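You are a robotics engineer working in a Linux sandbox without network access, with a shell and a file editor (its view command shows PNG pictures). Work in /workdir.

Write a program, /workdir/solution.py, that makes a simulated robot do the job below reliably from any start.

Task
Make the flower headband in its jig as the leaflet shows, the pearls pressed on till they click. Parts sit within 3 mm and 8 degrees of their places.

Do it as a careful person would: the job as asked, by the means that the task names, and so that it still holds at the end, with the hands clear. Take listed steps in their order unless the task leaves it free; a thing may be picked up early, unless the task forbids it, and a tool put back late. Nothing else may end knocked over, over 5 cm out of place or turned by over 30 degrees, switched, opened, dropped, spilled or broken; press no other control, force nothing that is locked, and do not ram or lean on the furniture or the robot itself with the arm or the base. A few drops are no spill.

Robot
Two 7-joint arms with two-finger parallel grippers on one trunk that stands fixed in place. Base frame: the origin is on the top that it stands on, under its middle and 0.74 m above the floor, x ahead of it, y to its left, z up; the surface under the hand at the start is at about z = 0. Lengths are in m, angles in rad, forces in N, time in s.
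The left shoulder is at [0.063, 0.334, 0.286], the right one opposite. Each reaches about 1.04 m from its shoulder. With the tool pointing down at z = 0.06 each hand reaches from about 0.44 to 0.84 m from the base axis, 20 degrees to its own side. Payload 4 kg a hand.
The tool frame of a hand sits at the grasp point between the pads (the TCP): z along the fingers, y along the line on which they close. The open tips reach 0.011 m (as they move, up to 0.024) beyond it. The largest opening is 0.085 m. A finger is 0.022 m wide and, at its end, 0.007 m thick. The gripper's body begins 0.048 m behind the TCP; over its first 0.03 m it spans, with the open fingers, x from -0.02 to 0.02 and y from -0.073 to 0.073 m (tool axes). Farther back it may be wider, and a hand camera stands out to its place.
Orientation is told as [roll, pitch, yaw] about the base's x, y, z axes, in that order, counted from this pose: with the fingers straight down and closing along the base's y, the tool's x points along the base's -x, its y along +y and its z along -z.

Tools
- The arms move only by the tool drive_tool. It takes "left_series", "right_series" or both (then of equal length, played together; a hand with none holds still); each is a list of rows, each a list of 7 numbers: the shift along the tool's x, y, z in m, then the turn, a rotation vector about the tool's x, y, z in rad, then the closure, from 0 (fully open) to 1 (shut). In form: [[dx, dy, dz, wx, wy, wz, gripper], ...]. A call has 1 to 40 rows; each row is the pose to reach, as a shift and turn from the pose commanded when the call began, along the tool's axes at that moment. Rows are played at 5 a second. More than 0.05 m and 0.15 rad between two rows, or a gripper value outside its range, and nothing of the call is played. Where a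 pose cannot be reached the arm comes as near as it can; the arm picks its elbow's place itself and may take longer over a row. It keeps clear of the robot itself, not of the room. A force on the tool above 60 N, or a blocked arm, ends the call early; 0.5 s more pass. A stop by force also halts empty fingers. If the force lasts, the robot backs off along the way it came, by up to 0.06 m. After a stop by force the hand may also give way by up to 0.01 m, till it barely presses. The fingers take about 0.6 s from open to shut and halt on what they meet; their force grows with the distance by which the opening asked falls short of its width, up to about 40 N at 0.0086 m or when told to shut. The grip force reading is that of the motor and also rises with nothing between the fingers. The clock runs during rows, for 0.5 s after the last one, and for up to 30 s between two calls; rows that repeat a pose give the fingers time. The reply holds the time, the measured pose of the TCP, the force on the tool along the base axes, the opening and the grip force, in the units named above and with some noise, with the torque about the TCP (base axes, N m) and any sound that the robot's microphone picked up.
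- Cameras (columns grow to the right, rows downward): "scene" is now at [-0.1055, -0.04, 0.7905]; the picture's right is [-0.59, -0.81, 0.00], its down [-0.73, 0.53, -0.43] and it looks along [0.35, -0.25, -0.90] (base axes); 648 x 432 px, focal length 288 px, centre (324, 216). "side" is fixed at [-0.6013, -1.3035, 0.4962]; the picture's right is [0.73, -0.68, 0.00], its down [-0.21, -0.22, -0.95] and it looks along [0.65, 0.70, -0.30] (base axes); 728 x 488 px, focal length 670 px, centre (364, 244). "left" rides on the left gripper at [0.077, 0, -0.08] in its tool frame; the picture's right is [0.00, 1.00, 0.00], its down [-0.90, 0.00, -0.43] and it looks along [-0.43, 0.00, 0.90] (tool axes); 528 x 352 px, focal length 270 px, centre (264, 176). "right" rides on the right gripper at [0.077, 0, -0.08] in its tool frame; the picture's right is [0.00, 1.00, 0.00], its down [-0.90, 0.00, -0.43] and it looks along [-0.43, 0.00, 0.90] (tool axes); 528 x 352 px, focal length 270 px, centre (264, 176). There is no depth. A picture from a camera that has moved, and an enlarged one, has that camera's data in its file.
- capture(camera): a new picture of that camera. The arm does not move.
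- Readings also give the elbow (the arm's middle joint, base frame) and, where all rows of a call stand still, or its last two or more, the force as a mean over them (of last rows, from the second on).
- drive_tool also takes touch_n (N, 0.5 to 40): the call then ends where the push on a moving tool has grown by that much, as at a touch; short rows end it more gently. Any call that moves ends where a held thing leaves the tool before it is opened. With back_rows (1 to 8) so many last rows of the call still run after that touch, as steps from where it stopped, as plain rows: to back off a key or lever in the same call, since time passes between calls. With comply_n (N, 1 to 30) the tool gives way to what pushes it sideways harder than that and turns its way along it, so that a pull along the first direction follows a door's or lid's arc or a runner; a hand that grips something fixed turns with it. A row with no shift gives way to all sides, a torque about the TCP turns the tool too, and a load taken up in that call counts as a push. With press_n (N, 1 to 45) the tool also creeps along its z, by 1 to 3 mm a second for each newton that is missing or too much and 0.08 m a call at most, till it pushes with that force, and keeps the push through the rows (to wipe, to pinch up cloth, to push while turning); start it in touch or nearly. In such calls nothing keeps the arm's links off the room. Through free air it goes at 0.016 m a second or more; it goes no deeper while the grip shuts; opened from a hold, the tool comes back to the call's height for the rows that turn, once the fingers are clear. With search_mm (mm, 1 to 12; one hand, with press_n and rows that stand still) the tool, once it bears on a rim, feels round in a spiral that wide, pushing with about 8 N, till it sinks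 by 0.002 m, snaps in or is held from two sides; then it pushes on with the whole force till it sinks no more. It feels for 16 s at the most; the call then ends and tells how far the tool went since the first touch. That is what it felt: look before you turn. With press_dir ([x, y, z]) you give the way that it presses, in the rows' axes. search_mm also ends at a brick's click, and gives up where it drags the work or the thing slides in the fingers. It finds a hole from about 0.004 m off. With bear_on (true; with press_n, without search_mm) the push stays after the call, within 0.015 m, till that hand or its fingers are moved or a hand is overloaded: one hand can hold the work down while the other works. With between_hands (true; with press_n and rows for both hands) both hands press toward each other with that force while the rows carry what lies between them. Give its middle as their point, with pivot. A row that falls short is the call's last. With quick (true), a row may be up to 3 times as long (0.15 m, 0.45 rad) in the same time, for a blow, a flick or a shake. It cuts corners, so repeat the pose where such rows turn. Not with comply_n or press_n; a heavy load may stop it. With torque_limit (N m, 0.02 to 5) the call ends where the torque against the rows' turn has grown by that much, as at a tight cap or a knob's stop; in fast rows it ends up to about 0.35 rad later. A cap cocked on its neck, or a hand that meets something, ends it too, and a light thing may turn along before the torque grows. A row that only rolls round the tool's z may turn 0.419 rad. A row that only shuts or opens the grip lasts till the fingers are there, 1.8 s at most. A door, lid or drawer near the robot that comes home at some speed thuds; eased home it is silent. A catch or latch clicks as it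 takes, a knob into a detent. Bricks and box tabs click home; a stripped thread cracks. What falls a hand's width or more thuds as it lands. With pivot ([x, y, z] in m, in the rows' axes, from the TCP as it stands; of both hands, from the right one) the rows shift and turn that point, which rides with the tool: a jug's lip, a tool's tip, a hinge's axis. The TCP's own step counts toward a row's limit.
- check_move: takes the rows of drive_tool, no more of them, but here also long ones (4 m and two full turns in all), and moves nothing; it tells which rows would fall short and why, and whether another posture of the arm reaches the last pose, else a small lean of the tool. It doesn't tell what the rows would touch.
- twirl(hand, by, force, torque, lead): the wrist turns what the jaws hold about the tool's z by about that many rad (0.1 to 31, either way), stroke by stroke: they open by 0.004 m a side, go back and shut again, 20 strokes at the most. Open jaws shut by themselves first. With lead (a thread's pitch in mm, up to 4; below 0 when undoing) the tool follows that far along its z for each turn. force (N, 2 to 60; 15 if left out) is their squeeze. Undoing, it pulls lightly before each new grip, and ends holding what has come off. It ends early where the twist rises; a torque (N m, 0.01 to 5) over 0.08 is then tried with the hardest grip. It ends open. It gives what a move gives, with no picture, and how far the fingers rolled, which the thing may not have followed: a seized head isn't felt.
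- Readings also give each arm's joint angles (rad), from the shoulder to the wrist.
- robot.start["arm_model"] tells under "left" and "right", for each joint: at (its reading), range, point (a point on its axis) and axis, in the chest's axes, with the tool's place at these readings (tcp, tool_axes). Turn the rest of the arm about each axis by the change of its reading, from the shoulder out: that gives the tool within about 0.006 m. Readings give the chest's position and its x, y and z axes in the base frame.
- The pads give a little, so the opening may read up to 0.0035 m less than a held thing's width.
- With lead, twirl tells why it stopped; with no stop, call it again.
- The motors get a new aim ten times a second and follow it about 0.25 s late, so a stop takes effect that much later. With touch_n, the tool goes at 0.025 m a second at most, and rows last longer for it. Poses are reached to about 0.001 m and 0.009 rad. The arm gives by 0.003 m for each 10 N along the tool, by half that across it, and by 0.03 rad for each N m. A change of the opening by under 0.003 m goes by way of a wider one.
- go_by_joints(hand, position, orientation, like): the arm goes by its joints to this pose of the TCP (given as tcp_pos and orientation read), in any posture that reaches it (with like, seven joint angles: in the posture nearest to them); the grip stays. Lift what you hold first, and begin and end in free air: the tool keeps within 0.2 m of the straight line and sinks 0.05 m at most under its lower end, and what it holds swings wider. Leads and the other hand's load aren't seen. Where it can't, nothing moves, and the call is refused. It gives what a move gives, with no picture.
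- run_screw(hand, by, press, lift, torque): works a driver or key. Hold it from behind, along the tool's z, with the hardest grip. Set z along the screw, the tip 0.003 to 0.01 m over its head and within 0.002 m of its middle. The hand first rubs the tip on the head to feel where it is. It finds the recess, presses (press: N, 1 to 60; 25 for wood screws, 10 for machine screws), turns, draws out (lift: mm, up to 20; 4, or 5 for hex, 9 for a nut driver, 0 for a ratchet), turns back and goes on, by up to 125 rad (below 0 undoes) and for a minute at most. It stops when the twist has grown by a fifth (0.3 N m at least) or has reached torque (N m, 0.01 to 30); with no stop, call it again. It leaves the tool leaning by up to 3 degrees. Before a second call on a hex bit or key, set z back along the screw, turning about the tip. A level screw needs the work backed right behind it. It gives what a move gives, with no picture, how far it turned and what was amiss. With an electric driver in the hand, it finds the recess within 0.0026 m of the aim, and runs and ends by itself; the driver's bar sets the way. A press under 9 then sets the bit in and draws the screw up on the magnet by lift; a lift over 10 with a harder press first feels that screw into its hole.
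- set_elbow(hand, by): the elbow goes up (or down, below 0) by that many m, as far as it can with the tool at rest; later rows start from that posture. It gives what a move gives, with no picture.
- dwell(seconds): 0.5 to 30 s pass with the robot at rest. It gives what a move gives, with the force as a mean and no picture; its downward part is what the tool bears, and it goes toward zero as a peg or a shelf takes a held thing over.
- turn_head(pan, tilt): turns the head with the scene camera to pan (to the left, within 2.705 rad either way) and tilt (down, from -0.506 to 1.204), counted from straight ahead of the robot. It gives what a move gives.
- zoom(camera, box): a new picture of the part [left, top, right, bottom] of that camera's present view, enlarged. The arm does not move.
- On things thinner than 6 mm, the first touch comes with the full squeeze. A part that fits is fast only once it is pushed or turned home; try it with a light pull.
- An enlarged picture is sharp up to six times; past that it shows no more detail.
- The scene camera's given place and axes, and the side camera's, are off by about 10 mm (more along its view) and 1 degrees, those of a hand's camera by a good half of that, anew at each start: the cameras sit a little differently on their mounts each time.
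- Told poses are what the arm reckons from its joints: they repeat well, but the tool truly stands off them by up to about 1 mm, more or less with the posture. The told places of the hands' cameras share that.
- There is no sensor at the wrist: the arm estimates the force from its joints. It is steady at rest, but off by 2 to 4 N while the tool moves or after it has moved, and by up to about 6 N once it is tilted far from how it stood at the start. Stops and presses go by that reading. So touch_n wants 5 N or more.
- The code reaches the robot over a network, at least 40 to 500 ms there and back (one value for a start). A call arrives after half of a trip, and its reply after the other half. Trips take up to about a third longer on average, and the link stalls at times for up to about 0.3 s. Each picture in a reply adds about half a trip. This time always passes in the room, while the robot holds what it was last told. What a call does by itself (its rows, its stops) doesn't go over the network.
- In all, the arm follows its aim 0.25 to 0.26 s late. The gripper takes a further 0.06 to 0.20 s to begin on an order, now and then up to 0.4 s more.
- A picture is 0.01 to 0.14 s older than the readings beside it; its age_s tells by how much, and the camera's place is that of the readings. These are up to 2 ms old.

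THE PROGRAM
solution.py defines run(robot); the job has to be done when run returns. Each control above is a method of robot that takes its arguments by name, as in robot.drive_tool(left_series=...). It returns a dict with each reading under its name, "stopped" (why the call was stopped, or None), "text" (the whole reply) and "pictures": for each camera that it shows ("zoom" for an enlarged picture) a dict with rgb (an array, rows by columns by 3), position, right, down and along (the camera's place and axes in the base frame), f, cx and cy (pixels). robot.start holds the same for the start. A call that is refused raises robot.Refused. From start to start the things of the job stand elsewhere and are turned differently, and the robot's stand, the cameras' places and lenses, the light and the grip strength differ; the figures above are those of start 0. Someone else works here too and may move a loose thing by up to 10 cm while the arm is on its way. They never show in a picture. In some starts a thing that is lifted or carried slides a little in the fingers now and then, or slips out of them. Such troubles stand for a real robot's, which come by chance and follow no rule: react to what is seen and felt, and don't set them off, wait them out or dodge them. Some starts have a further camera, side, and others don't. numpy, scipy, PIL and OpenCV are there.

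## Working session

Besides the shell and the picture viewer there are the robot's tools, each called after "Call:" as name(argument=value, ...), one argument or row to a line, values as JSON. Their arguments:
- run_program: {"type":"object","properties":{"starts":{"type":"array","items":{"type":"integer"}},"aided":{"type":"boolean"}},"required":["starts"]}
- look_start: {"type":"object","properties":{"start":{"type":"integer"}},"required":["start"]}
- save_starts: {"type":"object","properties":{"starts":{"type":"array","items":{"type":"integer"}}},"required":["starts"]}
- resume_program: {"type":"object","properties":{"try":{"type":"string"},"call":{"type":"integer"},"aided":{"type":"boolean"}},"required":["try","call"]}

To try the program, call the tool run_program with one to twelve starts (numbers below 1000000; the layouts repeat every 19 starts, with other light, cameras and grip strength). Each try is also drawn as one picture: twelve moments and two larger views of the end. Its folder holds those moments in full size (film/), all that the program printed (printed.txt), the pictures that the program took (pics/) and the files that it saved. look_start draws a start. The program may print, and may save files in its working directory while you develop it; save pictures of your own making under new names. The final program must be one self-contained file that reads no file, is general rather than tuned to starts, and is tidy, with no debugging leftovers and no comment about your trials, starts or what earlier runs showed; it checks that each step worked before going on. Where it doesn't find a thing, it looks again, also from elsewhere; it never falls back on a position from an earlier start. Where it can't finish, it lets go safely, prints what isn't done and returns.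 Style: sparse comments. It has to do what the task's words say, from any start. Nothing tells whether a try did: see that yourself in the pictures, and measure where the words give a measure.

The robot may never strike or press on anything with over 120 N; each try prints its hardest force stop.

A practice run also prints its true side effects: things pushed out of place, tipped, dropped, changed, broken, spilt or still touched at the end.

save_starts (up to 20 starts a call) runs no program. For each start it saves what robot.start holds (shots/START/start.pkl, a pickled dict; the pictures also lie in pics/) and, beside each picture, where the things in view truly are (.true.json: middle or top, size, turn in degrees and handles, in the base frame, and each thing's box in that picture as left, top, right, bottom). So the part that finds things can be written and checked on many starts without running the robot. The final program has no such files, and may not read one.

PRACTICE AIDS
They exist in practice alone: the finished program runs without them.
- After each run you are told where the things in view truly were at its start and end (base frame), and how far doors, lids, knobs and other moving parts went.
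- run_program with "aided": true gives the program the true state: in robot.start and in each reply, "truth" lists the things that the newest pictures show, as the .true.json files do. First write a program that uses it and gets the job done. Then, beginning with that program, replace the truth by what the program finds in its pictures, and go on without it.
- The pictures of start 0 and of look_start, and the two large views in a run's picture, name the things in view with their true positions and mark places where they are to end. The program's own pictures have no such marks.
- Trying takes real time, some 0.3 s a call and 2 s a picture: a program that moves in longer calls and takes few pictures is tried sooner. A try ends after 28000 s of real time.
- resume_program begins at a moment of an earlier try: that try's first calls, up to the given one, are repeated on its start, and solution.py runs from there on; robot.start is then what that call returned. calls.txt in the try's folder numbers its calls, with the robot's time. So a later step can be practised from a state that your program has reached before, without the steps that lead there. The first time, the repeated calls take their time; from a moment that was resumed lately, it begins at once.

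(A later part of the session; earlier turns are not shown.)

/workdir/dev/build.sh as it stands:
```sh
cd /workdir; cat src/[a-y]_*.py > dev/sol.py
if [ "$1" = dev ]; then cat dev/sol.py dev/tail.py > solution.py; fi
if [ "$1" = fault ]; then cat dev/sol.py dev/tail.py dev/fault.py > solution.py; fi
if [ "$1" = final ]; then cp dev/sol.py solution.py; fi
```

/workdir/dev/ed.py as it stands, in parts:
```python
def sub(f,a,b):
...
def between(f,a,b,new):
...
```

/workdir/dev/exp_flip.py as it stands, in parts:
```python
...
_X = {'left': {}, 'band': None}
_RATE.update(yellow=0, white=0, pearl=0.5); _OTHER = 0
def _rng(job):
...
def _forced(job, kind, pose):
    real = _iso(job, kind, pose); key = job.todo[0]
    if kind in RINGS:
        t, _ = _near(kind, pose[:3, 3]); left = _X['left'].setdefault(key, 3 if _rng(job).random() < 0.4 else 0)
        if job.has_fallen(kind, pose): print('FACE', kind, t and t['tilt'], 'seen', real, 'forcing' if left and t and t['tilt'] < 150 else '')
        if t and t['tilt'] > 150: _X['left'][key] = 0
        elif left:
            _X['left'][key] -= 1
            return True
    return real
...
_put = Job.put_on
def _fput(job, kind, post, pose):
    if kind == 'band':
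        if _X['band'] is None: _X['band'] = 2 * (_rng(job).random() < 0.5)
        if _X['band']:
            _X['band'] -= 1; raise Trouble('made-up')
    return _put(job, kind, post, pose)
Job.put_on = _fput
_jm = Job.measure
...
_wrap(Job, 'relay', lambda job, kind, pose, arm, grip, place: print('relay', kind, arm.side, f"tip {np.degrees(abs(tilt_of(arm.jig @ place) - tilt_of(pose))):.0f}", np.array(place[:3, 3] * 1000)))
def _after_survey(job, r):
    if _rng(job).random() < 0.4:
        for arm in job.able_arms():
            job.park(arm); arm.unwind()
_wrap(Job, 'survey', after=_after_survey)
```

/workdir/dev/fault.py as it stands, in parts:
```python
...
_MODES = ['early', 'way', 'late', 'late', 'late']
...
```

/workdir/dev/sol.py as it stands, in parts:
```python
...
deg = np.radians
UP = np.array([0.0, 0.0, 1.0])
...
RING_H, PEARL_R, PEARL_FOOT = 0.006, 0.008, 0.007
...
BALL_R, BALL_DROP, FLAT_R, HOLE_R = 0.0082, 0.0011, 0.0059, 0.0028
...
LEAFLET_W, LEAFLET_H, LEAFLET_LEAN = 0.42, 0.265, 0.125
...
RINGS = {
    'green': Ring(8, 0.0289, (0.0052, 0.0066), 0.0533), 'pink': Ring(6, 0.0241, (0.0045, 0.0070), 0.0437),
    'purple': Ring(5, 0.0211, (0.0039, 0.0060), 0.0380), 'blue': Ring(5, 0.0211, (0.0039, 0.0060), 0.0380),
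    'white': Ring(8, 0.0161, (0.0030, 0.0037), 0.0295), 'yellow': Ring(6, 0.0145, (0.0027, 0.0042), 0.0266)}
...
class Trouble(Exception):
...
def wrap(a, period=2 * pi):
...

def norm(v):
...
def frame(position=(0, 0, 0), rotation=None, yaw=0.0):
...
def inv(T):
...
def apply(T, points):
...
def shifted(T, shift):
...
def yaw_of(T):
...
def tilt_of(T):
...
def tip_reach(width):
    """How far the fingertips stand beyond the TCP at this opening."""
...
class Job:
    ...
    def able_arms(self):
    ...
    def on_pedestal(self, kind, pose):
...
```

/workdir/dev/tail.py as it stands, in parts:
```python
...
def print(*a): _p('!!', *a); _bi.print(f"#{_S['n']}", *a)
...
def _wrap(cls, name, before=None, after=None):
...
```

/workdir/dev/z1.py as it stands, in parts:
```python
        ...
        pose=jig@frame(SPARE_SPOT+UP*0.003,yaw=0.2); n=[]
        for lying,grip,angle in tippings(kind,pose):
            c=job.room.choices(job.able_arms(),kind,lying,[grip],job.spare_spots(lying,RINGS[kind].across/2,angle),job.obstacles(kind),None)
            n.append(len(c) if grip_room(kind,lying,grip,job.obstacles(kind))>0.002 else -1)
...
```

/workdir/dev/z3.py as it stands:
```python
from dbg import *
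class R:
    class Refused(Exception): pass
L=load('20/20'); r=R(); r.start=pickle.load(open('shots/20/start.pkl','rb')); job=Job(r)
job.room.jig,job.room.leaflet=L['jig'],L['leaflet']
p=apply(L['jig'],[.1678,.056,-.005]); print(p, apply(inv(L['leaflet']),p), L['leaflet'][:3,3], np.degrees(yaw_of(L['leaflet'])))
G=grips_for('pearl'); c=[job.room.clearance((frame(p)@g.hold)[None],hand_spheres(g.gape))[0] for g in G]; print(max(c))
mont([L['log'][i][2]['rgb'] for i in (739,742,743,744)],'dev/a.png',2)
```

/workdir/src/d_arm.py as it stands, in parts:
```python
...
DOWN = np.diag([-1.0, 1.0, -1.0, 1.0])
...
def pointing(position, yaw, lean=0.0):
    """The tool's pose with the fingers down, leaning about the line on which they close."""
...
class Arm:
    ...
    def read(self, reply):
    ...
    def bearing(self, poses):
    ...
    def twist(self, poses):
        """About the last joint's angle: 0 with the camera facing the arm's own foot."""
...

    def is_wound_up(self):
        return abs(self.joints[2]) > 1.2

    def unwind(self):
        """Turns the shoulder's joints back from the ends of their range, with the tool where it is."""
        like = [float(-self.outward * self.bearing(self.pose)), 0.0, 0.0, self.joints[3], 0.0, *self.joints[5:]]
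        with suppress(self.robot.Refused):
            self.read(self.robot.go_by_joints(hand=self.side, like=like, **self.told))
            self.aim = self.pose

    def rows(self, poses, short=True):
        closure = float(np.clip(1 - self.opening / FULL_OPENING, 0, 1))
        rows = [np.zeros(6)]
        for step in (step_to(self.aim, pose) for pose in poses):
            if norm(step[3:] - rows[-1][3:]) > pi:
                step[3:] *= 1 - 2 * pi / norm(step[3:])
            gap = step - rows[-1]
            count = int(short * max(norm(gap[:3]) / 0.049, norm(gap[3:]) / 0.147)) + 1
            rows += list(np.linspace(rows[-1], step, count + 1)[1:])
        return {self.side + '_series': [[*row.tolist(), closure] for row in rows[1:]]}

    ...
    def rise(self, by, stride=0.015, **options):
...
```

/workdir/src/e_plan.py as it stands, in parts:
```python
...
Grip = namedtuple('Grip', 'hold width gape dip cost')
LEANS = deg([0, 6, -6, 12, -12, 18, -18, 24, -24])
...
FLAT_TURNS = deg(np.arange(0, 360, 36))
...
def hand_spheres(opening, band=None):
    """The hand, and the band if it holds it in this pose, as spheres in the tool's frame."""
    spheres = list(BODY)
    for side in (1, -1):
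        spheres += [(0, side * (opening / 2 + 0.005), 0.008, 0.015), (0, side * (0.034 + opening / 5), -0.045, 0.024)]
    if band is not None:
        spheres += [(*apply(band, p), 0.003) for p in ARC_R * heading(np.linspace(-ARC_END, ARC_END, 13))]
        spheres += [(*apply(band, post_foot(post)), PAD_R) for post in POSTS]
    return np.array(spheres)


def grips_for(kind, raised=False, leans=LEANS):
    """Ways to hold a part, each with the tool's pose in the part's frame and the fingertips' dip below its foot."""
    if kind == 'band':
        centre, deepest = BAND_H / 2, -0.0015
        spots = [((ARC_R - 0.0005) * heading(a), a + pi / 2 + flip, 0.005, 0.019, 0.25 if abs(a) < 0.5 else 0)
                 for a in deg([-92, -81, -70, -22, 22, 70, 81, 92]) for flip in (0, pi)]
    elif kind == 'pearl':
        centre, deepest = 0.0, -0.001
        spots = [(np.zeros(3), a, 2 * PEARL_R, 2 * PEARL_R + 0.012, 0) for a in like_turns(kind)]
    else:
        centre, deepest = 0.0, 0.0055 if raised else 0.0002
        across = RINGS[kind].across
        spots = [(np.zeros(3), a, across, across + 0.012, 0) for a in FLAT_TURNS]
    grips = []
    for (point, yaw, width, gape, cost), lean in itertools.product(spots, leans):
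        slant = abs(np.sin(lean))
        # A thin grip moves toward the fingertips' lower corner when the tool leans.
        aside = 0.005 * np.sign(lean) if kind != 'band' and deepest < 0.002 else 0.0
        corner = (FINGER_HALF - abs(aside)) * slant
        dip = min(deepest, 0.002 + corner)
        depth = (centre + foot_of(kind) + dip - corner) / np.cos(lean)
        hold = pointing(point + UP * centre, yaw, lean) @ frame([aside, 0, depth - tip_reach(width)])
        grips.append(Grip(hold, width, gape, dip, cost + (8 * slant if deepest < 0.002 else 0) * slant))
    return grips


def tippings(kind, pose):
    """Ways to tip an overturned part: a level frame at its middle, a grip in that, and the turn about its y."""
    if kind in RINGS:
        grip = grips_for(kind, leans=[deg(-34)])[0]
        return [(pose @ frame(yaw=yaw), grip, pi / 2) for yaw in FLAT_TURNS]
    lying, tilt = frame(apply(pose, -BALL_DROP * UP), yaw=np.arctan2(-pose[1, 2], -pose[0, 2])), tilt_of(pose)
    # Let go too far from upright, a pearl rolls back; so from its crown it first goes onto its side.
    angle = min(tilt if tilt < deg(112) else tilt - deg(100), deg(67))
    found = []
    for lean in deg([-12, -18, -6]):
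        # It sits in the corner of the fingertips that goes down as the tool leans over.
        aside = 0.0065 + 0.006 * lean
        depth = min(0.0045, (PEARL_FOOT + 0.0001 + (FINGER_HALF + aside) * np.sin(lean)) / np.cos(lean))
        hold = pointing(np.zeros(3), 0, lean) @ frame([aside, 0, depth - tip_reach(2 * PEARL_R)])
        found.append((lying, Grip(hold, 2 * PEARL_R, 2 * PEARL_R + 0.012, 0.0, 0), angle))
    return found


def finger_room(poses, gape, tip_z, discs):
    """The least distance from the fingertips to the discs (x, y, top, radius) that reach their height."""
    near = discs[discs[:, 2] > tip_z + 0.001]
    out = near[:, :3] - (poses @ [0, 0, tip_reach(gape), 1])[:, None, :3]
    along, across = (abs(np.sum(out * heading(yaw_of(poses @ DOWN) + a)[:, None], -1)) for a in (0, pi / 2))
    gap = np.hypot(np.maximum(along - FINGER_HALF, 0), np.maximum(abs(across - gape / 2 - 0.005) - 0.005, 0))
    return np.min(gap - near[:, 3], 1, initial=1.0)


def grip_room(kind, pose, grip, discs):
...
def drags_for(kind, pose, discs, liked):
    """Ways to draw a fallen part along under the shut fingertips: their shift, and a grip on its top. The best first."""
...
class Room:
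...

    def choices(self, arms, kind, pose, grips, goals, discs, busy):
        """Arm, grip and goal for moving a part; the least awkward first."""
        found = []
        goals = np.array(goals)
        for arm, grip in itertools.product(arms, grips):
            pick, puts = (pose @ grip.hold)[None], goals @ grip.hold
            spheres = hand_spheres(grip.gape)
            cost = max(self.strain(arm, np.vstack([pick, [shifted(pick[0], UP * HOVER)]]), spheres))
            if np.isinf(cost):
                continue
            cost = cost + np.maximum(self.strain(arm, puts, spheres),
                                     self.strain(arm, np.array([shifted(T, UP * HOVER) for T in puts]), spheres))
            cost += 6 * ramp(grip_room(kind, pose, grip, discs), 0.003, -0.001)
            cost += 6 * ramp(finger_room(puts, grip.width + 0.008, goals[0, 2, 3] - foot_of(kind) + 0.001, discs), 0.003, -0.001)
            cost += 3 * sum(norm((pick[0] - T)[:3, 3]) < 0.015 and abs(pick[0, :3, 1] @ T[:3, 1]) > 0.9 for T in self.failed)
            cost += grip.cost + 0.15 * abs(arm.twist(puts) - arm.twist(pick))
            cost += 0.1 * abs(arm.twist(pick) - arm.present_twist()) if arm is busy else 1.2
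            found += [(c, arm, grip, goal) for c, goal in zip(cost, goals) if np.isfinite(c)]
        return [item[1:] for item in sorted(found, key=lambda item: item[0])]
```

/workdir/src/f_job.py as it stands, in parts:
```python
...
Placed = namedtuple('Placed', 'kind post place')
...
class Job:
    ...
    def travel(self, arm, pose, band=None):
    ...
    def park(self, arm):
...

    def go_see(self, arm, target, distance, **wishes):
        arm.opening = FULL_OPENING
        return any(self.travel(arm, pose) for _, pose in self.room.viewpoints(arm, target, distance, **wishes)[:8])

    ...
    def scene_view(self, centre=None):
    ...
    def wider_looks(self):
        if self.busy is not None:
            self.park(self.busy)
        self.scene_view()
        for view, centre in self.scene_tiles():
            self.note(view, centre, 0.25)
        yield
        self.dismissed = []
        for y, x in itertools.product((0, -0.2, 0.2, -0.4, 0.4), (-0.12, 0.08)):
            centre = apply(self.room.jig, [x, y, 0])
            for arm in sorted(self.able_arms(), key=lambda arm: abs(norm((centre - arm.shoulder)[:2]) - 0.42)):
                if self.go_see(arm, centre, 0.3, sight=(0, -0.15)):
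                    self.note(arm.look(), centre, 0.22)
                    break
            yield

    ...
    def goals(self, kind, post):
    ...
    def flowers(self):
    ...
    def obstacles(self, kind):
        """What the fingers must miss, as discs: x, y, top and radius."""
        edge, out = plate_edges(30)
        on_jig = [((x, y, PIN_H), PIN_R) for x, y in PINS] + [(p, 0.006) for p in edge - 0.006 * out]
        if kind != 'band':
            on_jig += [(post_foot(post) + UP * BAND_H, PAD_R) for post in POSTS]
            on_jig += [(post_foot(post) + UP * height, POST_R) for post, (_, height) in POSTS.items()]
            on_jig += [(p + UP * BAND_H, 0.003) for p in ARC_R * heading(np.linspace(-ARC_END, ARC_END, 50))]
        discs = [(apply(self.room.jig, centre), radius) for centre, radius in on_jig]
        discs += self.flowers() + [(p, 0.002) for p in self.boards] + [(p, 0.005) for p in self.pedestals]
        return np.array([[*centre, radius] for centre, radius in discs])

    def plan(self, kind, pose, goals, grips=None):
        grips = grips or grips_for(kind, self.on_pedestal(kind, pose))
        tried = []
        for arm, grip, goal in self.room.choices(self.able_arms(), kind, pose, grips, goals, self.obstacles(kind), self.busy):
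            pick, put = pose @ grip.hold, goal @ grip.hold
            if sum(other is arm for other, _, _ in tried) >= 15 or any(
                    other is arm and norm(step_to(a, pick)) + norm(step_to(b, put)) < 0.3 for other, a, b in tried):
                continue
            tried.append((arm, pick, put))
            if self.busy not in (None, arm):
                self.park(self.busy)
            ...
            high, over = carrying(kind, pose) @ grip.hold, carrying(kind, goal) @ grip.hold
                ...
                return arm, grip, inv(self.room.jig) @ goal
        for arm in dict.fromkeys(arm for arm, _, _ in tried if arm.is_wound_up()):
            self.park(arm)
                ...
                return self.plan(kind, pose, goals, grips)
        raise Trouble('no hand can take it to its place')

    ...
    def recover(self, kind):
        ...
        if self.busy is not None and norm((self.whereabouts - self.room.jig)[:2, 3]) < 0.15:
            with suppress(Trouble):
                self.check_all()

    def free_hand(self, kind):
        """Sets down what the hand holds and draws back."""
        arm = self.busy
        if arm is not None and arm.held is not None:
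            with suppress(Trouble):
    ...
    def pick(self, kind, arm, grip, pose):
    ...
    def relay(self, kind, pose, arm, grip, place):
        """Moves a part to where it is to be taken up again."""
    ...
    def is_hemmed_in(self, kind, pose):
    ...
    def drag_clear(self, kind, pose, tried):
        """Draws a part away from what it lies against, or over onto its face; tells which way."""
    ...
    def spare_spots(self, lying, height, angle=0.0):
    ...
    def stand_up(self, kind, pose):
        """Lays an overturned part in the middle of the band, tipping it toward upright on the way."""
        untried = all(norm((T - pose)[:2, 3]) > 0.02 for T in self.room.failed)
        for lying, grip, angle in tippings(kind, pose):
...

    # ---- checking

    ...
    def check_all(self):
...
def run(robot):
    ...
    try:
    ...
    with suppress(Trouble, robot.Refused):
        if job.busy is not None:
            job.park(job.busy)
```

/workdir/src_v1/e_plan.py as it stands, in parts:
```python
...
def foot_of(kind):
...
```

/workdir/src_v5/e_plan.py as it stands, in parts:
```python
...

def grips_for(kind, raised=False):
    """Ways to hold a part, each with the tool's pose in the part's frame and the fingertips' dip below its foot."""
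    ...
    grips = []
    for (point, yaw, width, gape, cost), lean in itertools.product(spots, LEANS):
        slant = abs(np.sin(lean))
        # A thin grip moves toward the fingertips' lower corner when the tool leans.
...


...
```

View /workdir/dev/a.png

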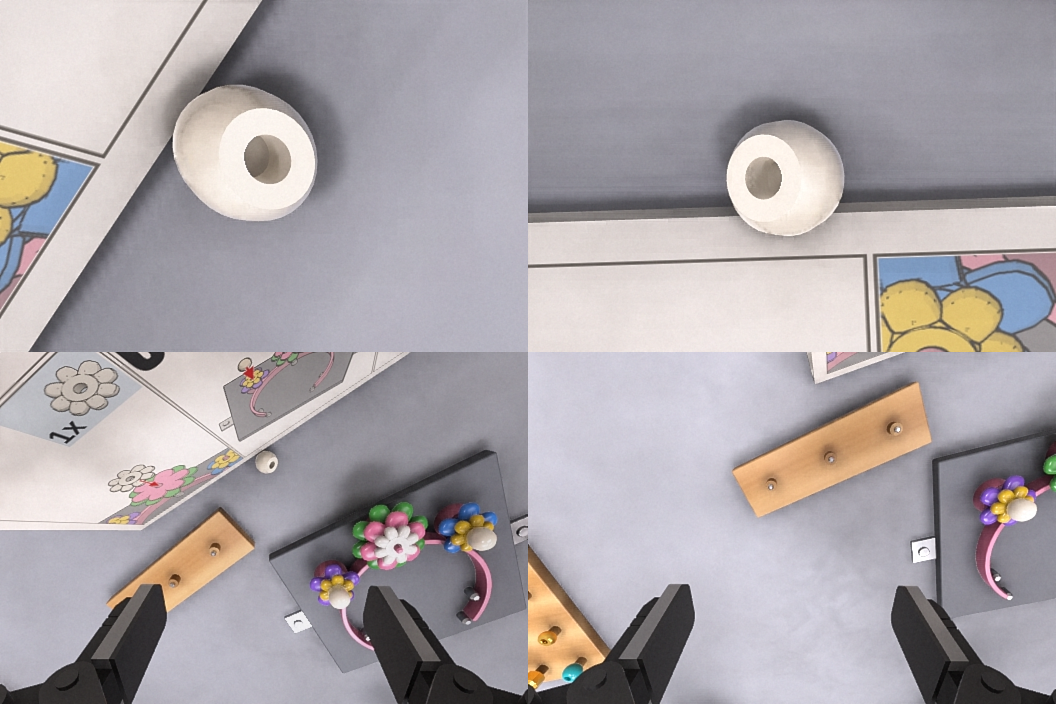

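```bash
cd /workdir; export OMP_NUM_THREADS=1; PYTHONPATH=dev python3 - <<'E'
from ed import *
between('d_arm.py', "    def is_wound_up(self):", "    def rows(self", '''    def is_wound_up(self):
        return abs(self.joints[2]) > 1.0 or self.joints[5] < 0

    def unwind(self):
        """Turns the shoulder and the wrist back from the ends of their range, high above the table."""
        self.rise(max(0.35 - self.aim[2, 3], 0), 0.04)
        first, last = -self.outward * self.bearing(self.pose), -self.outward * self.twist(self.pose)
        with suppress(self.robot.Refused):
            self.read(self.robot.go_by_joints(hand=self.side, like=[float(first), 0, 0, 1.6, 0, 1.6, float(last)], **self.told))
            self.aim = self.pose

''')
sub('e_plan.py', "def grips_for(kind, raised=False, leans=LEANS):", "def grips_for(kind, raised=False):")
sub('e_plan.py', "itertools.product(spots, leans):\n        slant", "itertools.product(spots, LEANS):\n        slant")
sub('e_plan.py', '''        spheres += [(0, side * (opening / 2 + 0.005), 0.008, 0.015), (0, side * (0.034 + opening / 5), -0.045, 0.024)]
''', '''        spheres.append((0, side * (0.034 + opening / 5), -0.045, 0.024))
        # Shut fingertips fit wherever a part can lie.
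        if opening:
            spheres.append((0, side * (opening / 2 + 0.005), 0.008, 0.015))
''')
between('e_plan.py', 'def tippings(kind, pose):', 'def finger_room', '''def corner_grip(width, lean, aside, depth):
    hold = pointing(np.zeros(3), 0, lean) @ frame([aside, 0, depth - tip_reach(width)])
    return Grip(hold, width, width + 0.012, 0.0, 0)


def tippings(kind, pose):
    """Ways to tip an overturned part: a level frame at its middle, a grip in that, the turn about its y, its height then."""
    if kind in RINGS:
        across = RINGS[kind].across
        grip = corner_grip(across, deg(-34), -0.0074, 0.0015)
        return [(pose @ frame(yaw=yaw), grip, pi / 2, max(across / 2, 0.016)) for yaw in FLAT_TURNS]
    lying, tilt = frame(apply(pose, -BALL_DROP * UP), yaw=np.arctan2(-pose[1, 2], -pose[0, 2])), tilt_of(pose)
    # Let go too far from upright, a pearl rolls back; so from its crown it first goes onto its side.
    angle = min(tilt if tilt < deg(112) else tilt - deg(100), deg(67))
    return [(lying, corner_grip(2 * PEARL_R, deg(lean), aside, depth), angle, PEARL_FOOT)
            for lean, aside, depth in ((-12, 0.0052, 0.0038), (-18, 0.0046, 0.0024), (-6, 0.0059, 0.0045))]


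''')
sub('e_plan.py', '''            cost += 3 * sum(norm((pick[0] - T)[:3, 3]) < 0.015 and abs(pick[0, :3, 1] @ T[:3, 1]) > 0.9 for T in self.failed)
''', '''            cost += 3 * self.failures(pick[0])
''')
sub('e_plan.py', '''    def choices(self, arms''', '''    def failures(self, pick):
        return sum(norm((pick - T)[:3, 3]) < 0.015 and abs(pick[:3, 1] @ T[:3, 1]) > 0.9 for T in self.failed)

    def choices(self, arms''')
between('f_job.py', "        for arm in dict.fromkeys(arm for arm, _, _ in tried if arm.is_wound_up()):", "        raise Trouble('no hand can take", "")
sub('f_job.py', '''    def go_see(self, arm''', '''    def withdraw(self):
        if self.busy is not None:
            self.park(self.busy)

    def go_see(self, arm''')
sub('f_job.py', '''        if self.busy is not None:
            self.park(self.busy)
        self.scene_view()
''', '''        self.withdraw()
        self.scene_view()
''')
sub('f_job.py', '''        if job.busy is not None:
            job.park(job.busy)
''', '''        job.withdraw()
''')
sub('f_job.py', '''            with suppress(Trouble):
                self.check_all()

''', '''            with suppress(Trouble):
                self.check_all()
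        for arm in filter(Arm.is_wound_up, self.arms):
            self.withdraw()
            arm.unwind()

''')
sub('f_job.py', '''        discs += self.flowers() + [(p, 0.002) for p in self.boards] + [(p, 0.005) for p in self.pedestals]
''', '''        discs += [(apply(self.room.leaflet, [0, y, 0.012]), 0.012) for y in np.linspace(-0.5, 0.5, 50) * LEAFLET_W]
        discs += self.flowers() + [(p, 0.002) for p in self.boards] + [(p, 0.005) for p in self.pedestals]
''')
between('f_job.py', "        untried = all(norm((T - pose)", "    # ---- checking", '''        for lying, grip, angle, height in tippings(kind, pose):
            if not self.room.failures(lying @ grip.hold) and grip_room(kind, lying, grip, self.obstacles(kind)) > 0.002:
                with suppress(Trouble):
                    arm, grip, place = self.plan(kind, lying, self.spare_spots(lying, height, angle), [grip])
                    break
        else:
            # Lying there, across its present line, it may be in better reach.
            spots, angle = self.spare_spots(lying, foot_of(kind)), 0
            arm, grip, place = self.plan(kind, lying, spots[5:8] + spots[17:20])
        as_seen = inv(lying) @ pose
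        self.relay(kind, pose, arm, grip._replace(hold=inv(as_seen) @ grip.hold), place @ as_seen)
        if angle:
            # By any other way back the wrist might fold over.
            self.travel(arm, shifted(lying @ grip.hold, UP * 0.085))
        if angle and kind in RINGS:
            # It stands on its edge now, and is to fall onto the face that was up.
            self.drag_clear(kind, self.whereabouts, [-self.whereabouts[:3, 2]])

''')
E
sh dev/build.sh; sed -i 's/for lying,grip,angle in tippings/for lying,grip,angle,h in tippings/; s/RINGS\[kind\].across\/2,angle/h,angle/' dev/z1.py; python3 dev/z1.py | head -9
cat >> dev/z3.py <<'E'
for a in job.arms: a.jig=L['jig']; a.can_follow=lambda p:True
for k,post in job.todo[:10]: job.made.append(Placed(k,post,inv(L['jig'])@job.goals(k,post)[0]))
for back in (0,.008,.016,.024,.032):
    pose=frame(p-[back,0,0]); inward=(L['jig']-pose)[:3,3]*(1,1,0)
    D=drags_for('pearl',pose,job.obstacles('pearl'),0.008*inward/(norm(inward)+.01)); ok=[]
    for d,g in D[:4]:
        try: arm,grip,_=job.plan('pearl',pose,[shifted(pose,d)],g); ok.append((arm.side[0],(d*1000).round()[:2].tolist(),round(np.degrees(tilt_of(grip.hold@DOWN)))))
        except Trouble: ok.append(None)
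    try: job.plan('pearl',pose,job.goals('pearl','middle')); pk=True
    except Trouble: pk=False
    print(back,job.is_hemmed_in('pearl',pose),pk,ok)
E
python3 dev/z3.py
```

```text
0 [ 0.27 -0.47] 0 ['yel 3/6', 'whi 3/6', 'gre 3/5']
1 [ 0.27 -0.07] 0 ['yel 7/8', 'whi 7/8', 'gre 7/7']
2 [ 0.27 -0.47] 0 ['yel 3/6', 'whi 3/6', 'gre 3/5']
3 [ 0.27 -0.08] 0 ['yel 7/7', 'whi 7/7', 'gre 7/6']
4 [0.27 0.02] 0 ['yel 6/7', 'whi 6/7', 'gre 6/8']
5 [0.22 0.07] 0 ['yel 5/4', 'whi 5/4', 'gre 5/4']
6 [ 0.24 -0.14] 45 ['yel 5/5', 'whi 5/5', 'gre 5/5']
7 [0.27 0.02] 0 ['yel 6/7', 'whi 6/7', 'gre 6/7']
8 [ 0.28 -0.37] 4 ['yel 4/9', 'whi 4/9', 'gre 4/4']
[ 0.44 -0.02  0.01] [-0.    0.09  0.01] [ 0.45 -0.11 -0.  ] 2.4935920516380756
-0.007300187274669744
0 True False [('l', [-18.0, -5.0], 12), ('l', [-19.0, 0.0], 12), ('r', [-18.0, 5.0], 12), None]
0.008 True False [('l', [-18.0, -5.0], 12), ('l', [-19.0, 0.0], 6), ('r', [-18.0, 5.0], 12), ('l', [-12.0, -3.0], 12)]
0.016 True False [('l', [-19.0, 0.0], 0), ('l', [-18.0, -5.0], 6), ('r', [-18.0, 5.0], 6), ('l', [-12.0, 0.0], 0)]
0.024 False True [('r', [-13.0, -13.0], 12), ('l', [-16.0, -10.0], 6), ('r', [-8.0, -8.0], 12), ('l', [-18.0, -5.0], 0)]
0.032 False True [('r', [-10.0, -16.0], 0), ('r', [-5.0, -18.0], 0), ('r', [-6.0, -10.0], 0), ('l', [-13.0, -13.0], 6)]
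```

```bash
cd /workdir; export OMP_NUM_THREADS=1; python3 - <<'E'
s=open('dev/exp_flip.py').read()
s=s.replace("3 if _rng(job).random() < 0.4 else 0","3 if _rng(job).random() < (0.55 if kind in ('yellow', 'white') else 0.15) else 0")
s=s.replace("_X['band'] = 2 * (_rng(job).random() < 0.5)","_X['band'] = 2 * (_rng(job).random() < 0.25)")
s=s.replace("""    return _put(job, kind, post, pose)
""","""    if kind == 'pearl' and post == 'middle' and not _X.get('foot') and job.on_pedestal(kind, pose) and _rng(job).random() < 0.6:
        _X['foot'] = True; real = job.room.leaflet
        job.room.leaflet = real @ frame([0.03, 0, 0])
        try:
            y = apply(inv(real), job.room.jig[:3, 3])[1] + _rng(job).uniform(-0.09, 0.02)
            spots = [real @ frame([-0.012, y, 0.014], yaw=a) for a in (0, pi)]
            grips = [g for g in grips_for(kind, True)[::len(LEANS)]]
            best = [(g, s @ frame(yaw=-yaw_of(g.hold @ DOWN))) for g in grips for s in spots]
            for g, s in best:
                with suppress(Trouble):
                    plan = job.plan(kind, pose, [s], [g]); break
            else:
                plan = None
            if plan:
                print('FOOT'); job.relay(kind, pose, *plan); raise Trouble('made-up')
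        finally:
            job.room.leaflet = real
    return _put(job, kind, post, pose)
""")
s=s[:s.index("def _after_survey")]+"""def _after_survey(job, r):
    if _rng(job).random() < 0.4:
        arm = job.able_arms()[-1]; job.park(arm); arm.unwind(); q = list(arm.joints)
        like = q[:4] + [float(wrap(q[4] + pi) * 0.9), -q[5], float(wrap(q[6] + pi))]
        try:
            arm.read(job.robot.go_by_joints(hand=arm.side, like=like, **arm.told)); arm.aim = arm.pose
            print('FLIPPED', np.array(arm.joints))
            for _ in range(4):
                if arm.is_wound_up(): arm.unwind()
        except job.robot.Refused as e:
            print('no flip', e)
_wrap(Job, 'survey', after=_after_survey)
"""
s=s.replace("_RATE.update(yellow=0, white=0, pearl=0.5)","_RATE.update(yellow=0, white=0, pearl=0.35); _MODES[:] = ['late']")
open('dev/exp_flip.py','w').write(s)
E
sh dev/build.sh; cat dev/sol.py dev/tail.py dev/fault.py dev/exp_flip.py > solution.py; python3 -c "import solution"; rm -f log.txt
```

```text
(no output)
```

Call:
run_program(
  starts=[19,20,22,23,26,27,28,29,30,31,34,37],
  aided=true,
)

```text
start 19: the program ran to its end; ended at 681 s after 527 calls; force stops 0; side effects: none; picture: runs/021_start19/film.png
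truly, at the start (base frame, m): headband middle [0.228, -0.189, 0.019], turned 165.0 degrees; leaf ring middle [0.179, -0.692, 0.023], turned -118.0 degrees; large petal ring middle [0.087, -0.72, 0.023], turned -118.0 degrees; small petal ring middle [0.211, -0.632, 0.023], turned -118.0 degrees; medium petal ring middle [0.15, -0.6, 0.023], turned -118.0 degrees; small petal ring middle [0.148, -0.752, 0.023], turned -118.0 degrees; medium petal ring middle [0.27, -0.663, 0.023], turned -118.0 degrees; small petal ring middle [0.118, -0.66, 0.023], turned -118.0 degrees; snap pearl middle [0.404, -0.217, 0.027], turned 88.0 degrees; snap pearl middle [0.403, -0.267, 0.027], turned 88.0 degrees; snap pearl middle [0.401, -0.317, 0.027], turned 88.0 degrees; petal board middle [0.177, -0.691, 0.013], turned -118.0 degrees; screw finial middle [0.382, 0.015, 0.03], turned 90.0 degrees; round bead middle [0.382, 0.065, 0.028], turned -90.0 degrees; barrel bead middle [0.334, 0.015, 0.028], turned -90.0 degrees; round bead middle [0.382, 0.115, 0.028], turned -90.0 degrees
truly, at the end (base frame, m): headband middle [0.292, -0.474, 0.031], turned -90.0 degrees; leaf ring middle [0.347, -0.475, 0.029], turned -90.0 degrees; large petal ring middle [0.347, -0.475, 0.035], turned -91.0 degrees; small petal ring middle [0.347, -0.475, 0.041], turned -91.0 degrees; medium petal ring middle [0.326, -0.421, 0.029], turned -90.0 degrees; small petal ring middle [0.326, -0.421, 0.035], turned -31.0 degrees; medium petal ring middle [0.326, -0.528, 0.029], turned -87.0 degrees; small petal ring middle [0.325, -0.528, 0.035], turned -91.0 degrees; snap pearl middle [0.347, -0.475, 0.051], turned 39.0 degrees; snap pearl middle [0.326, -0.421, 0.045], turned 54.0 degrees; snap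 pearl middle [0.325, -0.528, 0.045], turned 43.0 degrees
#30 UNWIND right [-3.06  0.63 -2.03  1.59  0.57  1.82  0.38]
#32     -> [-1.99 -0.05 -0.06  1.61 -0.    1.59  1.21] 53.3
#32 no flip it found no way there; nothing moved
#52 band (jig): no way to its place; looking again
#58 UNWIND right [-1.99 -0.06 -0.07  1.61 -0.    1.58  0.36]
#60     -> [-1.99 -0.06 -0.07  1.61  0.    1.58  0.36] 93.5
#307 relay white right tip 90 [-8.  0. 16.]
#334 dragged white at [-8.  0. 16.] tilt 90 (true 180, off [ 9.46  0.33 13.  ]) way [-0.87 -0.5  -0.  ]
#349 UNWIND right [-2.95  0.74 -2.13  1.6   0.66  1.91  0.2 ]
#351     -> [-2.   -0.07 -0.07  1.62 -0.01  1.58  1.2 ] 454.4
#355 found white at [-17.3   -0.48   3.  ] tilt 0 (true 180, off [ 0.16 -0.18  0.  ])
#356 FACE white 180 seen True 
#357 relay white right tip 90 [-8.  0. 16.]
#385 dragged white at [-8.  0. 16.] tilt 90 (true 0, off [ 7.46  8.33 13.  ]) way [-0.87 -0.5  -0.  ]
#403 found white at [-14.75  -8.14   3.  ] tilt 0 (true 0, off [0.73 0.17 0.  ])
#404 FACE white 0 seen False 
#526 SCORE ban 0.8/0/-0/0; blu 0.0/0/3/0; pur 0.3/0/-0/0; gre 0.7/0/-0/0; yel 1.0/0/-1/0; yel 0.3/0/-1/0; pin 0.7/0/-1/0; whi 0.7/0/-1/0; pea 1.0/0/0/0; pea 0.3/0/0/0; pea 0.7/0/0/0
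#526 END todo=0 real=1303s cpu=39s

start 20: the program ran to its end; ended at 1933 s after 1205 calls; force stops 0; side effects: none; picture: runs/021_start20/film.png
truly, at the start (base frame, m): headband middle [0.192, 0.153, 0.019], turned 77.0 degrees; leaf ring middle [0.284, -0.327, 0.023], turned -97.0 degrees; large petal ring middle [0.207, -0.386, 0.023], turned -97.0 degrees; small petal ring middle [0.293, -0.26, 0.023], turned -97.0 degrees; medium petal ring middle [0.225, -0.251, 0.023], turned -97.0 degrees; small petal ring middle [0.276, -0.395, 0.023], turned -97.0 degrees; medium petal ring middle [0.359, -0.268, 0.023], turned -97.0 degrees; small petal ring middle [0.216, -0.319, 0.023], turned -97.0 degrees; snap pearl middle [0.39, 0.101, 0.027], turned 100.0 degrees; snap pearl middle [0.399, 0.052, 0.027], turned 100.0 degrees; leaflet middle [0.549, -0.103, 0.133], turned -87.0 degrees; pearl board middle [0.39, 0.101, 0.012], turned -80.0 degrees; petal board middle [0.281, -0.327, 0.013], turned -97.0 degrees
truly, at the end (base frame, m): headband middle [0.292, -0.074, 0.031], turned -90.0 degrees; leaf ring middle [0.347, -0.075, 0.029], turned -90.0 degrees; large petal ring middle [0.347, -0.075, 0.035], turned -31.0 degrees; small petal ring middle [0.347, -0.075, 0.041], turned 92.0 degrees; medium petal ring middle [0.326, -0.021, 0.029], turned -90.0 degrees; small petal ring middle [0.326, -0.021, 0.035], turned -150.0 degrees; medium petal ring middle [0.325, -0.129, 0.029], turned 54.0 degrees; small petal ring middle [0.325, -0.128, 0.035], turned -90.0 degrees; snap pearl middle [0.325, -0.021, 0.045], turned 100.0 degrees; snap pearl middle [0.347, -0.075, 0.051], turned 136.0 degrees; snap pearl middle [0.325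, -0.128, 0.045], turned 55.0 degrees
  0.   21.85]
#756 dragged pink at [-8.    0.   21.85] tilt 90 (true 115, off [12.51 -0.91  0.85]) way [-0.7   0.71 -0.  ]
#780 straightened band jig
#795 found pink at [-21.6    9.18   3.  ] tilt 0 (true 180, off [0.88 0.22 0.  ])
#796 FACE pink 180 seen True 
#800 relay pink left tip 90 [-8.    0.   21.85]
#827 dragged pink at [-10.15   0.58  21.85] tilt 90 (true 64, off [7.36 6.66 0.85]) way [-0.87 -0.5  -0.  ]
#842 UNWIND left [-2.86  0.83 -2.21  1.59  0.71  2.    0.09]
#844     -> [-1.99 -0.06 -0.06  1.61 -0.    1.59  1.21] 1341.8
#844 UNWIND right [-0.56 -0.23  1.08  1.64  0.21  1.61 -1.48]
#846     -> [-1.78 -0.07  0.13  1.62  0.02  1.58 -1.21] 1347.3
#851 found pink at [-21.35  -5.52   3.  ] tilt 0 (true 0, off [0.17 0.53 0.  ])
#852 FACE pink 0 seen False 
#881 relay white right tip 90 [-8. -0. 16.]
#905 dragged white at [-8. -0. 16.] tilt 90 (true 129, off [ 3.51 -9.91  3.  ]) way [-0.7   0.71 -0.  ]
#922 found white at [-9.28  8.42  3.  ] tilt 0 (true 180, off [1.2 0.5 0. ])
#923 FACE white 180 seen True 
#924 relay white right tip 90 [-8. -0. 16.]
#951 dragged white at [-8. -0. 16.] tilt 90 (true 54, off [ 1.51 -7.91  2.  ]) way [-0.7   0.71 -0.  ]
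#975 straightened band jig
#991 found white at [-10.83   9.74   3.  ] tilt 0 (true 0, off [0.64 0.81 0.  ])
#992 FACE white 0 seen False 
#1071 FOOT
#1071 relay pearl right tip 0 [161.73 -21.25   2.  ]
#1087 pearl (middle): made-up; looking again
#1091 UNWIND right [-2.97  0.72 -2.1   1.59  0.64  1.89  0.25]
#1093     -> [-1.89 -0.06  0.04  1.62  0.    1.58  1.2 ] 1733.1
#1108 found pearl at [164.73 -19.87  -5.  ] tilt 0 (true 0, off [0.3  0.77 0.  ])
#1114 dragged pearl at [164.73 -19.87  -5.  ] tilt 0 (true 0, off [ 8.3  93.77  0.  ]) way [-1.  0. -0.]
#1118 UNWIND left [-3.02  0.67 -2.07  1.6   0.61  1.85  0.31]
#1120     -> [-1.89 -0.06  0.03  1.62  0.01  1.58  1.2 ] 1791.5
#1135 found pearl at [ 156.49 -113.57   -5.  ] tilt 0 (true 0, off [0.36 0.04 0.  ])
#1141 dragged pearl at [ 156.49 -113.57   -5.  ] tilt 0 (true 0, off [16.36  2.04  0.  ]) way [-1.  0. -0.]
#1146 UNWIND left [-2.99  0.71 -2.11  1.6   0.64  1.89  0.26]
#1148     -> [-1.85 -0.07  0.07  1.62  0.01  1.58  1.2 ] 1851.3
#1163 found pearl at [ 138.46 -113.92   -5.  ] tilt 0 (true 0, off [0.33 0.63 0.  ])
#1205 SCORE ban 2.7/-0/-0/0; blu 3.2/-0/-0/0; pur 1.7/-0/-0/0; gre 2.5/-0/-0/0; yel 3.1/-0/-0/0; yel 1.7/-0/-0/0; pin 2.5/-0/-1/0; whi 2.5/-0/2/0; pea 3.1/-0/0/0; pea 2.7/-0/0/0; pea 2.5/-0/0/0
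#1205 END todo=0 real=2735s cpu=92s

start 22: the program ran to its end; ended at 1401 s after 910 calls; force stops 0; side effects: none; picture: runs/021_start22/film.png
truly, at the start (base frame, m): headband middle [0.206, 0.189, 0.019], turned -152.0 degrees; leaf ring middle [0.312, -0.352, 0.023], turned -119.0 degrees; large petal ring middle [0.219, -0.378, 0.023], turned -119.0 degrees; small petal ring middle [0.345, -0.293, 0.023], turned -119.0 degrees; medium petal ring middle [0.285, -0.259, 0.023], turned -119.0 degrees; small petal ring middle [0.279, -0.412, 0.023], turned -119.0 degrees; medium petal ring middle [0.404, -0.325, 0.023], turned -119.0 degrees; small petal ring middle [0.252, -0.319, 0.023], turned -119.0 degrees; snap pearl middle [0.41, 0.208, 0.027], turned 91.0 degrees; snap pearl middle [0.411, 0.158, 0.027], turned 91.0 degrees; snap pearl middle [0.412, 0.108, 0.027], turned 91.0 degrees; leaflet middle [0.593, -0.003, 0.133], turned -80.0 degrees; pearl board middle [0.411, 0.158, 0.012], turned -89.0 degrees; petal board middle [0.309, -0.351, 0.013], turned -119.0 degrees; screw finial middle [0.382, 0.415, 0.03], turned 90.0 degrees; barrel bead middle [0.334, 0.415, 0.028], turned -90.0 degrees
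truly, at the end (base frame, m): headband middle [0.292, -0.075, 0.031], turned -90.0 degrees; leaf ring middle [0.347, -0.074, 0.029], turned -135.0 degrees; large petal ring middle [0.347, -0.074, 0.035], turned -90.0 degrees; small petal ring middle [0.347, -0.074, 0.041], turned -90.0 degrees; medium petal ring middle [0.326, -0.021, 0.029], turned -90.0 degrees; small petal ring middle [0.326, -0.021, 0.035], turned -30.0 degrees; medium petal ring middle [0.325, -0.128, 0.029], turned -18.0 degrees; small petal ring middle [0.326, -0.128, 0.035], turned 150.0 degrees; snap pearl middle [0.326, -0.021, 0.045], turned 62.0 degrees; snap pearl middle [0.514, -0.074, 0.007], turned 108.0 degrees; snap pearl middle [0.326, -0.128, 0.045], turned 77.0 degrees
ht tip 90 [-8.  0. 16.]
#277 dragged yellow at [-8.  0. 16.] tilt 90 (true 180, off [-4.72 -1.09 13.  ]) way [-0.5   0.87  0.  ]
#291 found yellow at [-3.94  0.5   3.  ] tilt 0 (true 180, off [-0.66 -0.59  0.  ])
#292 FACE yellow 180 seen True 
#296 relay yellow left tip 90 [-8.  0. 16.]
#323 dragged yellow at [-8.29  0.15 16.  ] tilt 90 (true 0, off [ 2.99 -4.94 13.  ]) way [-1. -0.  0.]
#340 UNWIND left [-2.86  0.81 -2.19  1.59  0.7   1.99  0.01]
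#342     -> [-1.85 -0.06  0.06  1.62  0.01  1.58  1.1 ] 544.7
#347 found yellow at [-12.16   3.42   3.  ] tilt 0 (true 0, off [-0.88 -1.66  0.  ])
#348 FACE yellow 0 seen False 
#377 relay yellow right tip 90 [-8.  0. 16.]
#405 dragged yellow at [-8.  0. 16.] tilt 90 (true 180, off [ 6.28 -4.09 13.  ]) way [-0.5   0.87  0.  ]
#420 found yellow at [-15.08   4.09   3.  ] tilt 0 (true 180, off [-0.79  0.    0.  ])
#421 FACE yellow 180 seen True 
#425 relay yellow left tip 90 [-8.  0. 16.]
#452 dragged yellow at [-8.29  0.15 16.  ] tilt 90 (true 0, off [ 2.99 18.06 13.  ]) way [ 0. -1. -0.]
#467 found yellow at [-12.29 -17.93   3.  ] tilt 0 (true 0, off [-1.02 -0.01  0.  ])
#468 FACE yellow 0 seen False 
#596 FOOT
#596 relay pearl left tip 0 [226.51  -5.09   2.  ]
#613 pearl (middle): made-up; looking again
#629 found pearl at [227.04  -2.28  -5.  ] tilt 0 (true 0, off [-0.68  0.45  0.  ])
#635 dragged pearl at [227.04  -2.28  -5.  ] tilt 0 (true 19, off [ 1.32  1.45 -1.  ]) way [-0.97 -0.26  0.  ]
#651 found pearl at [225.3   -2.03  -5.  ] tilt 0 (true 0, off [-1.42 -0.31  0.  ])
#651 pearl (middle): no hand can take it to its place; looking again
#667 found pearl at [225.23  -2.13  -5.  ] tilt 0 (true 0, off [-1.49 -0.4   0.  ])
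#667 pearl (middle): no hand can take it to its place; looking again
#671 UNWIND left [-2.96  0.73 -2.11  1.59  0.65  1.9   0.24]
#673     -> [-1.93 -0.06 -0.    1.62 -0.    1.58  1.21] 1035.5
#688 found pearl at [225.59  -2.42  -5.  ] tilt 0 (true 0, off [-1.13 -0.7   0.  ])
#694 dragged pearl at [225.59  -2.42  -5.  ] tilt 0 (true 0, off [-19.13  -3.7    0.  ]) way [ 0.97  0.26 -0.  ]
#698 UNWIND left [-2.98  0.71 -2.09  1.59  0.63  1.88  0.26]
#700     -> [-1.99 -0.06 -0.06  1.62 -0.01  1.58  1.21] 1090.4
#907 Stopped: no pearl part was found. Not done: pearl (middle)
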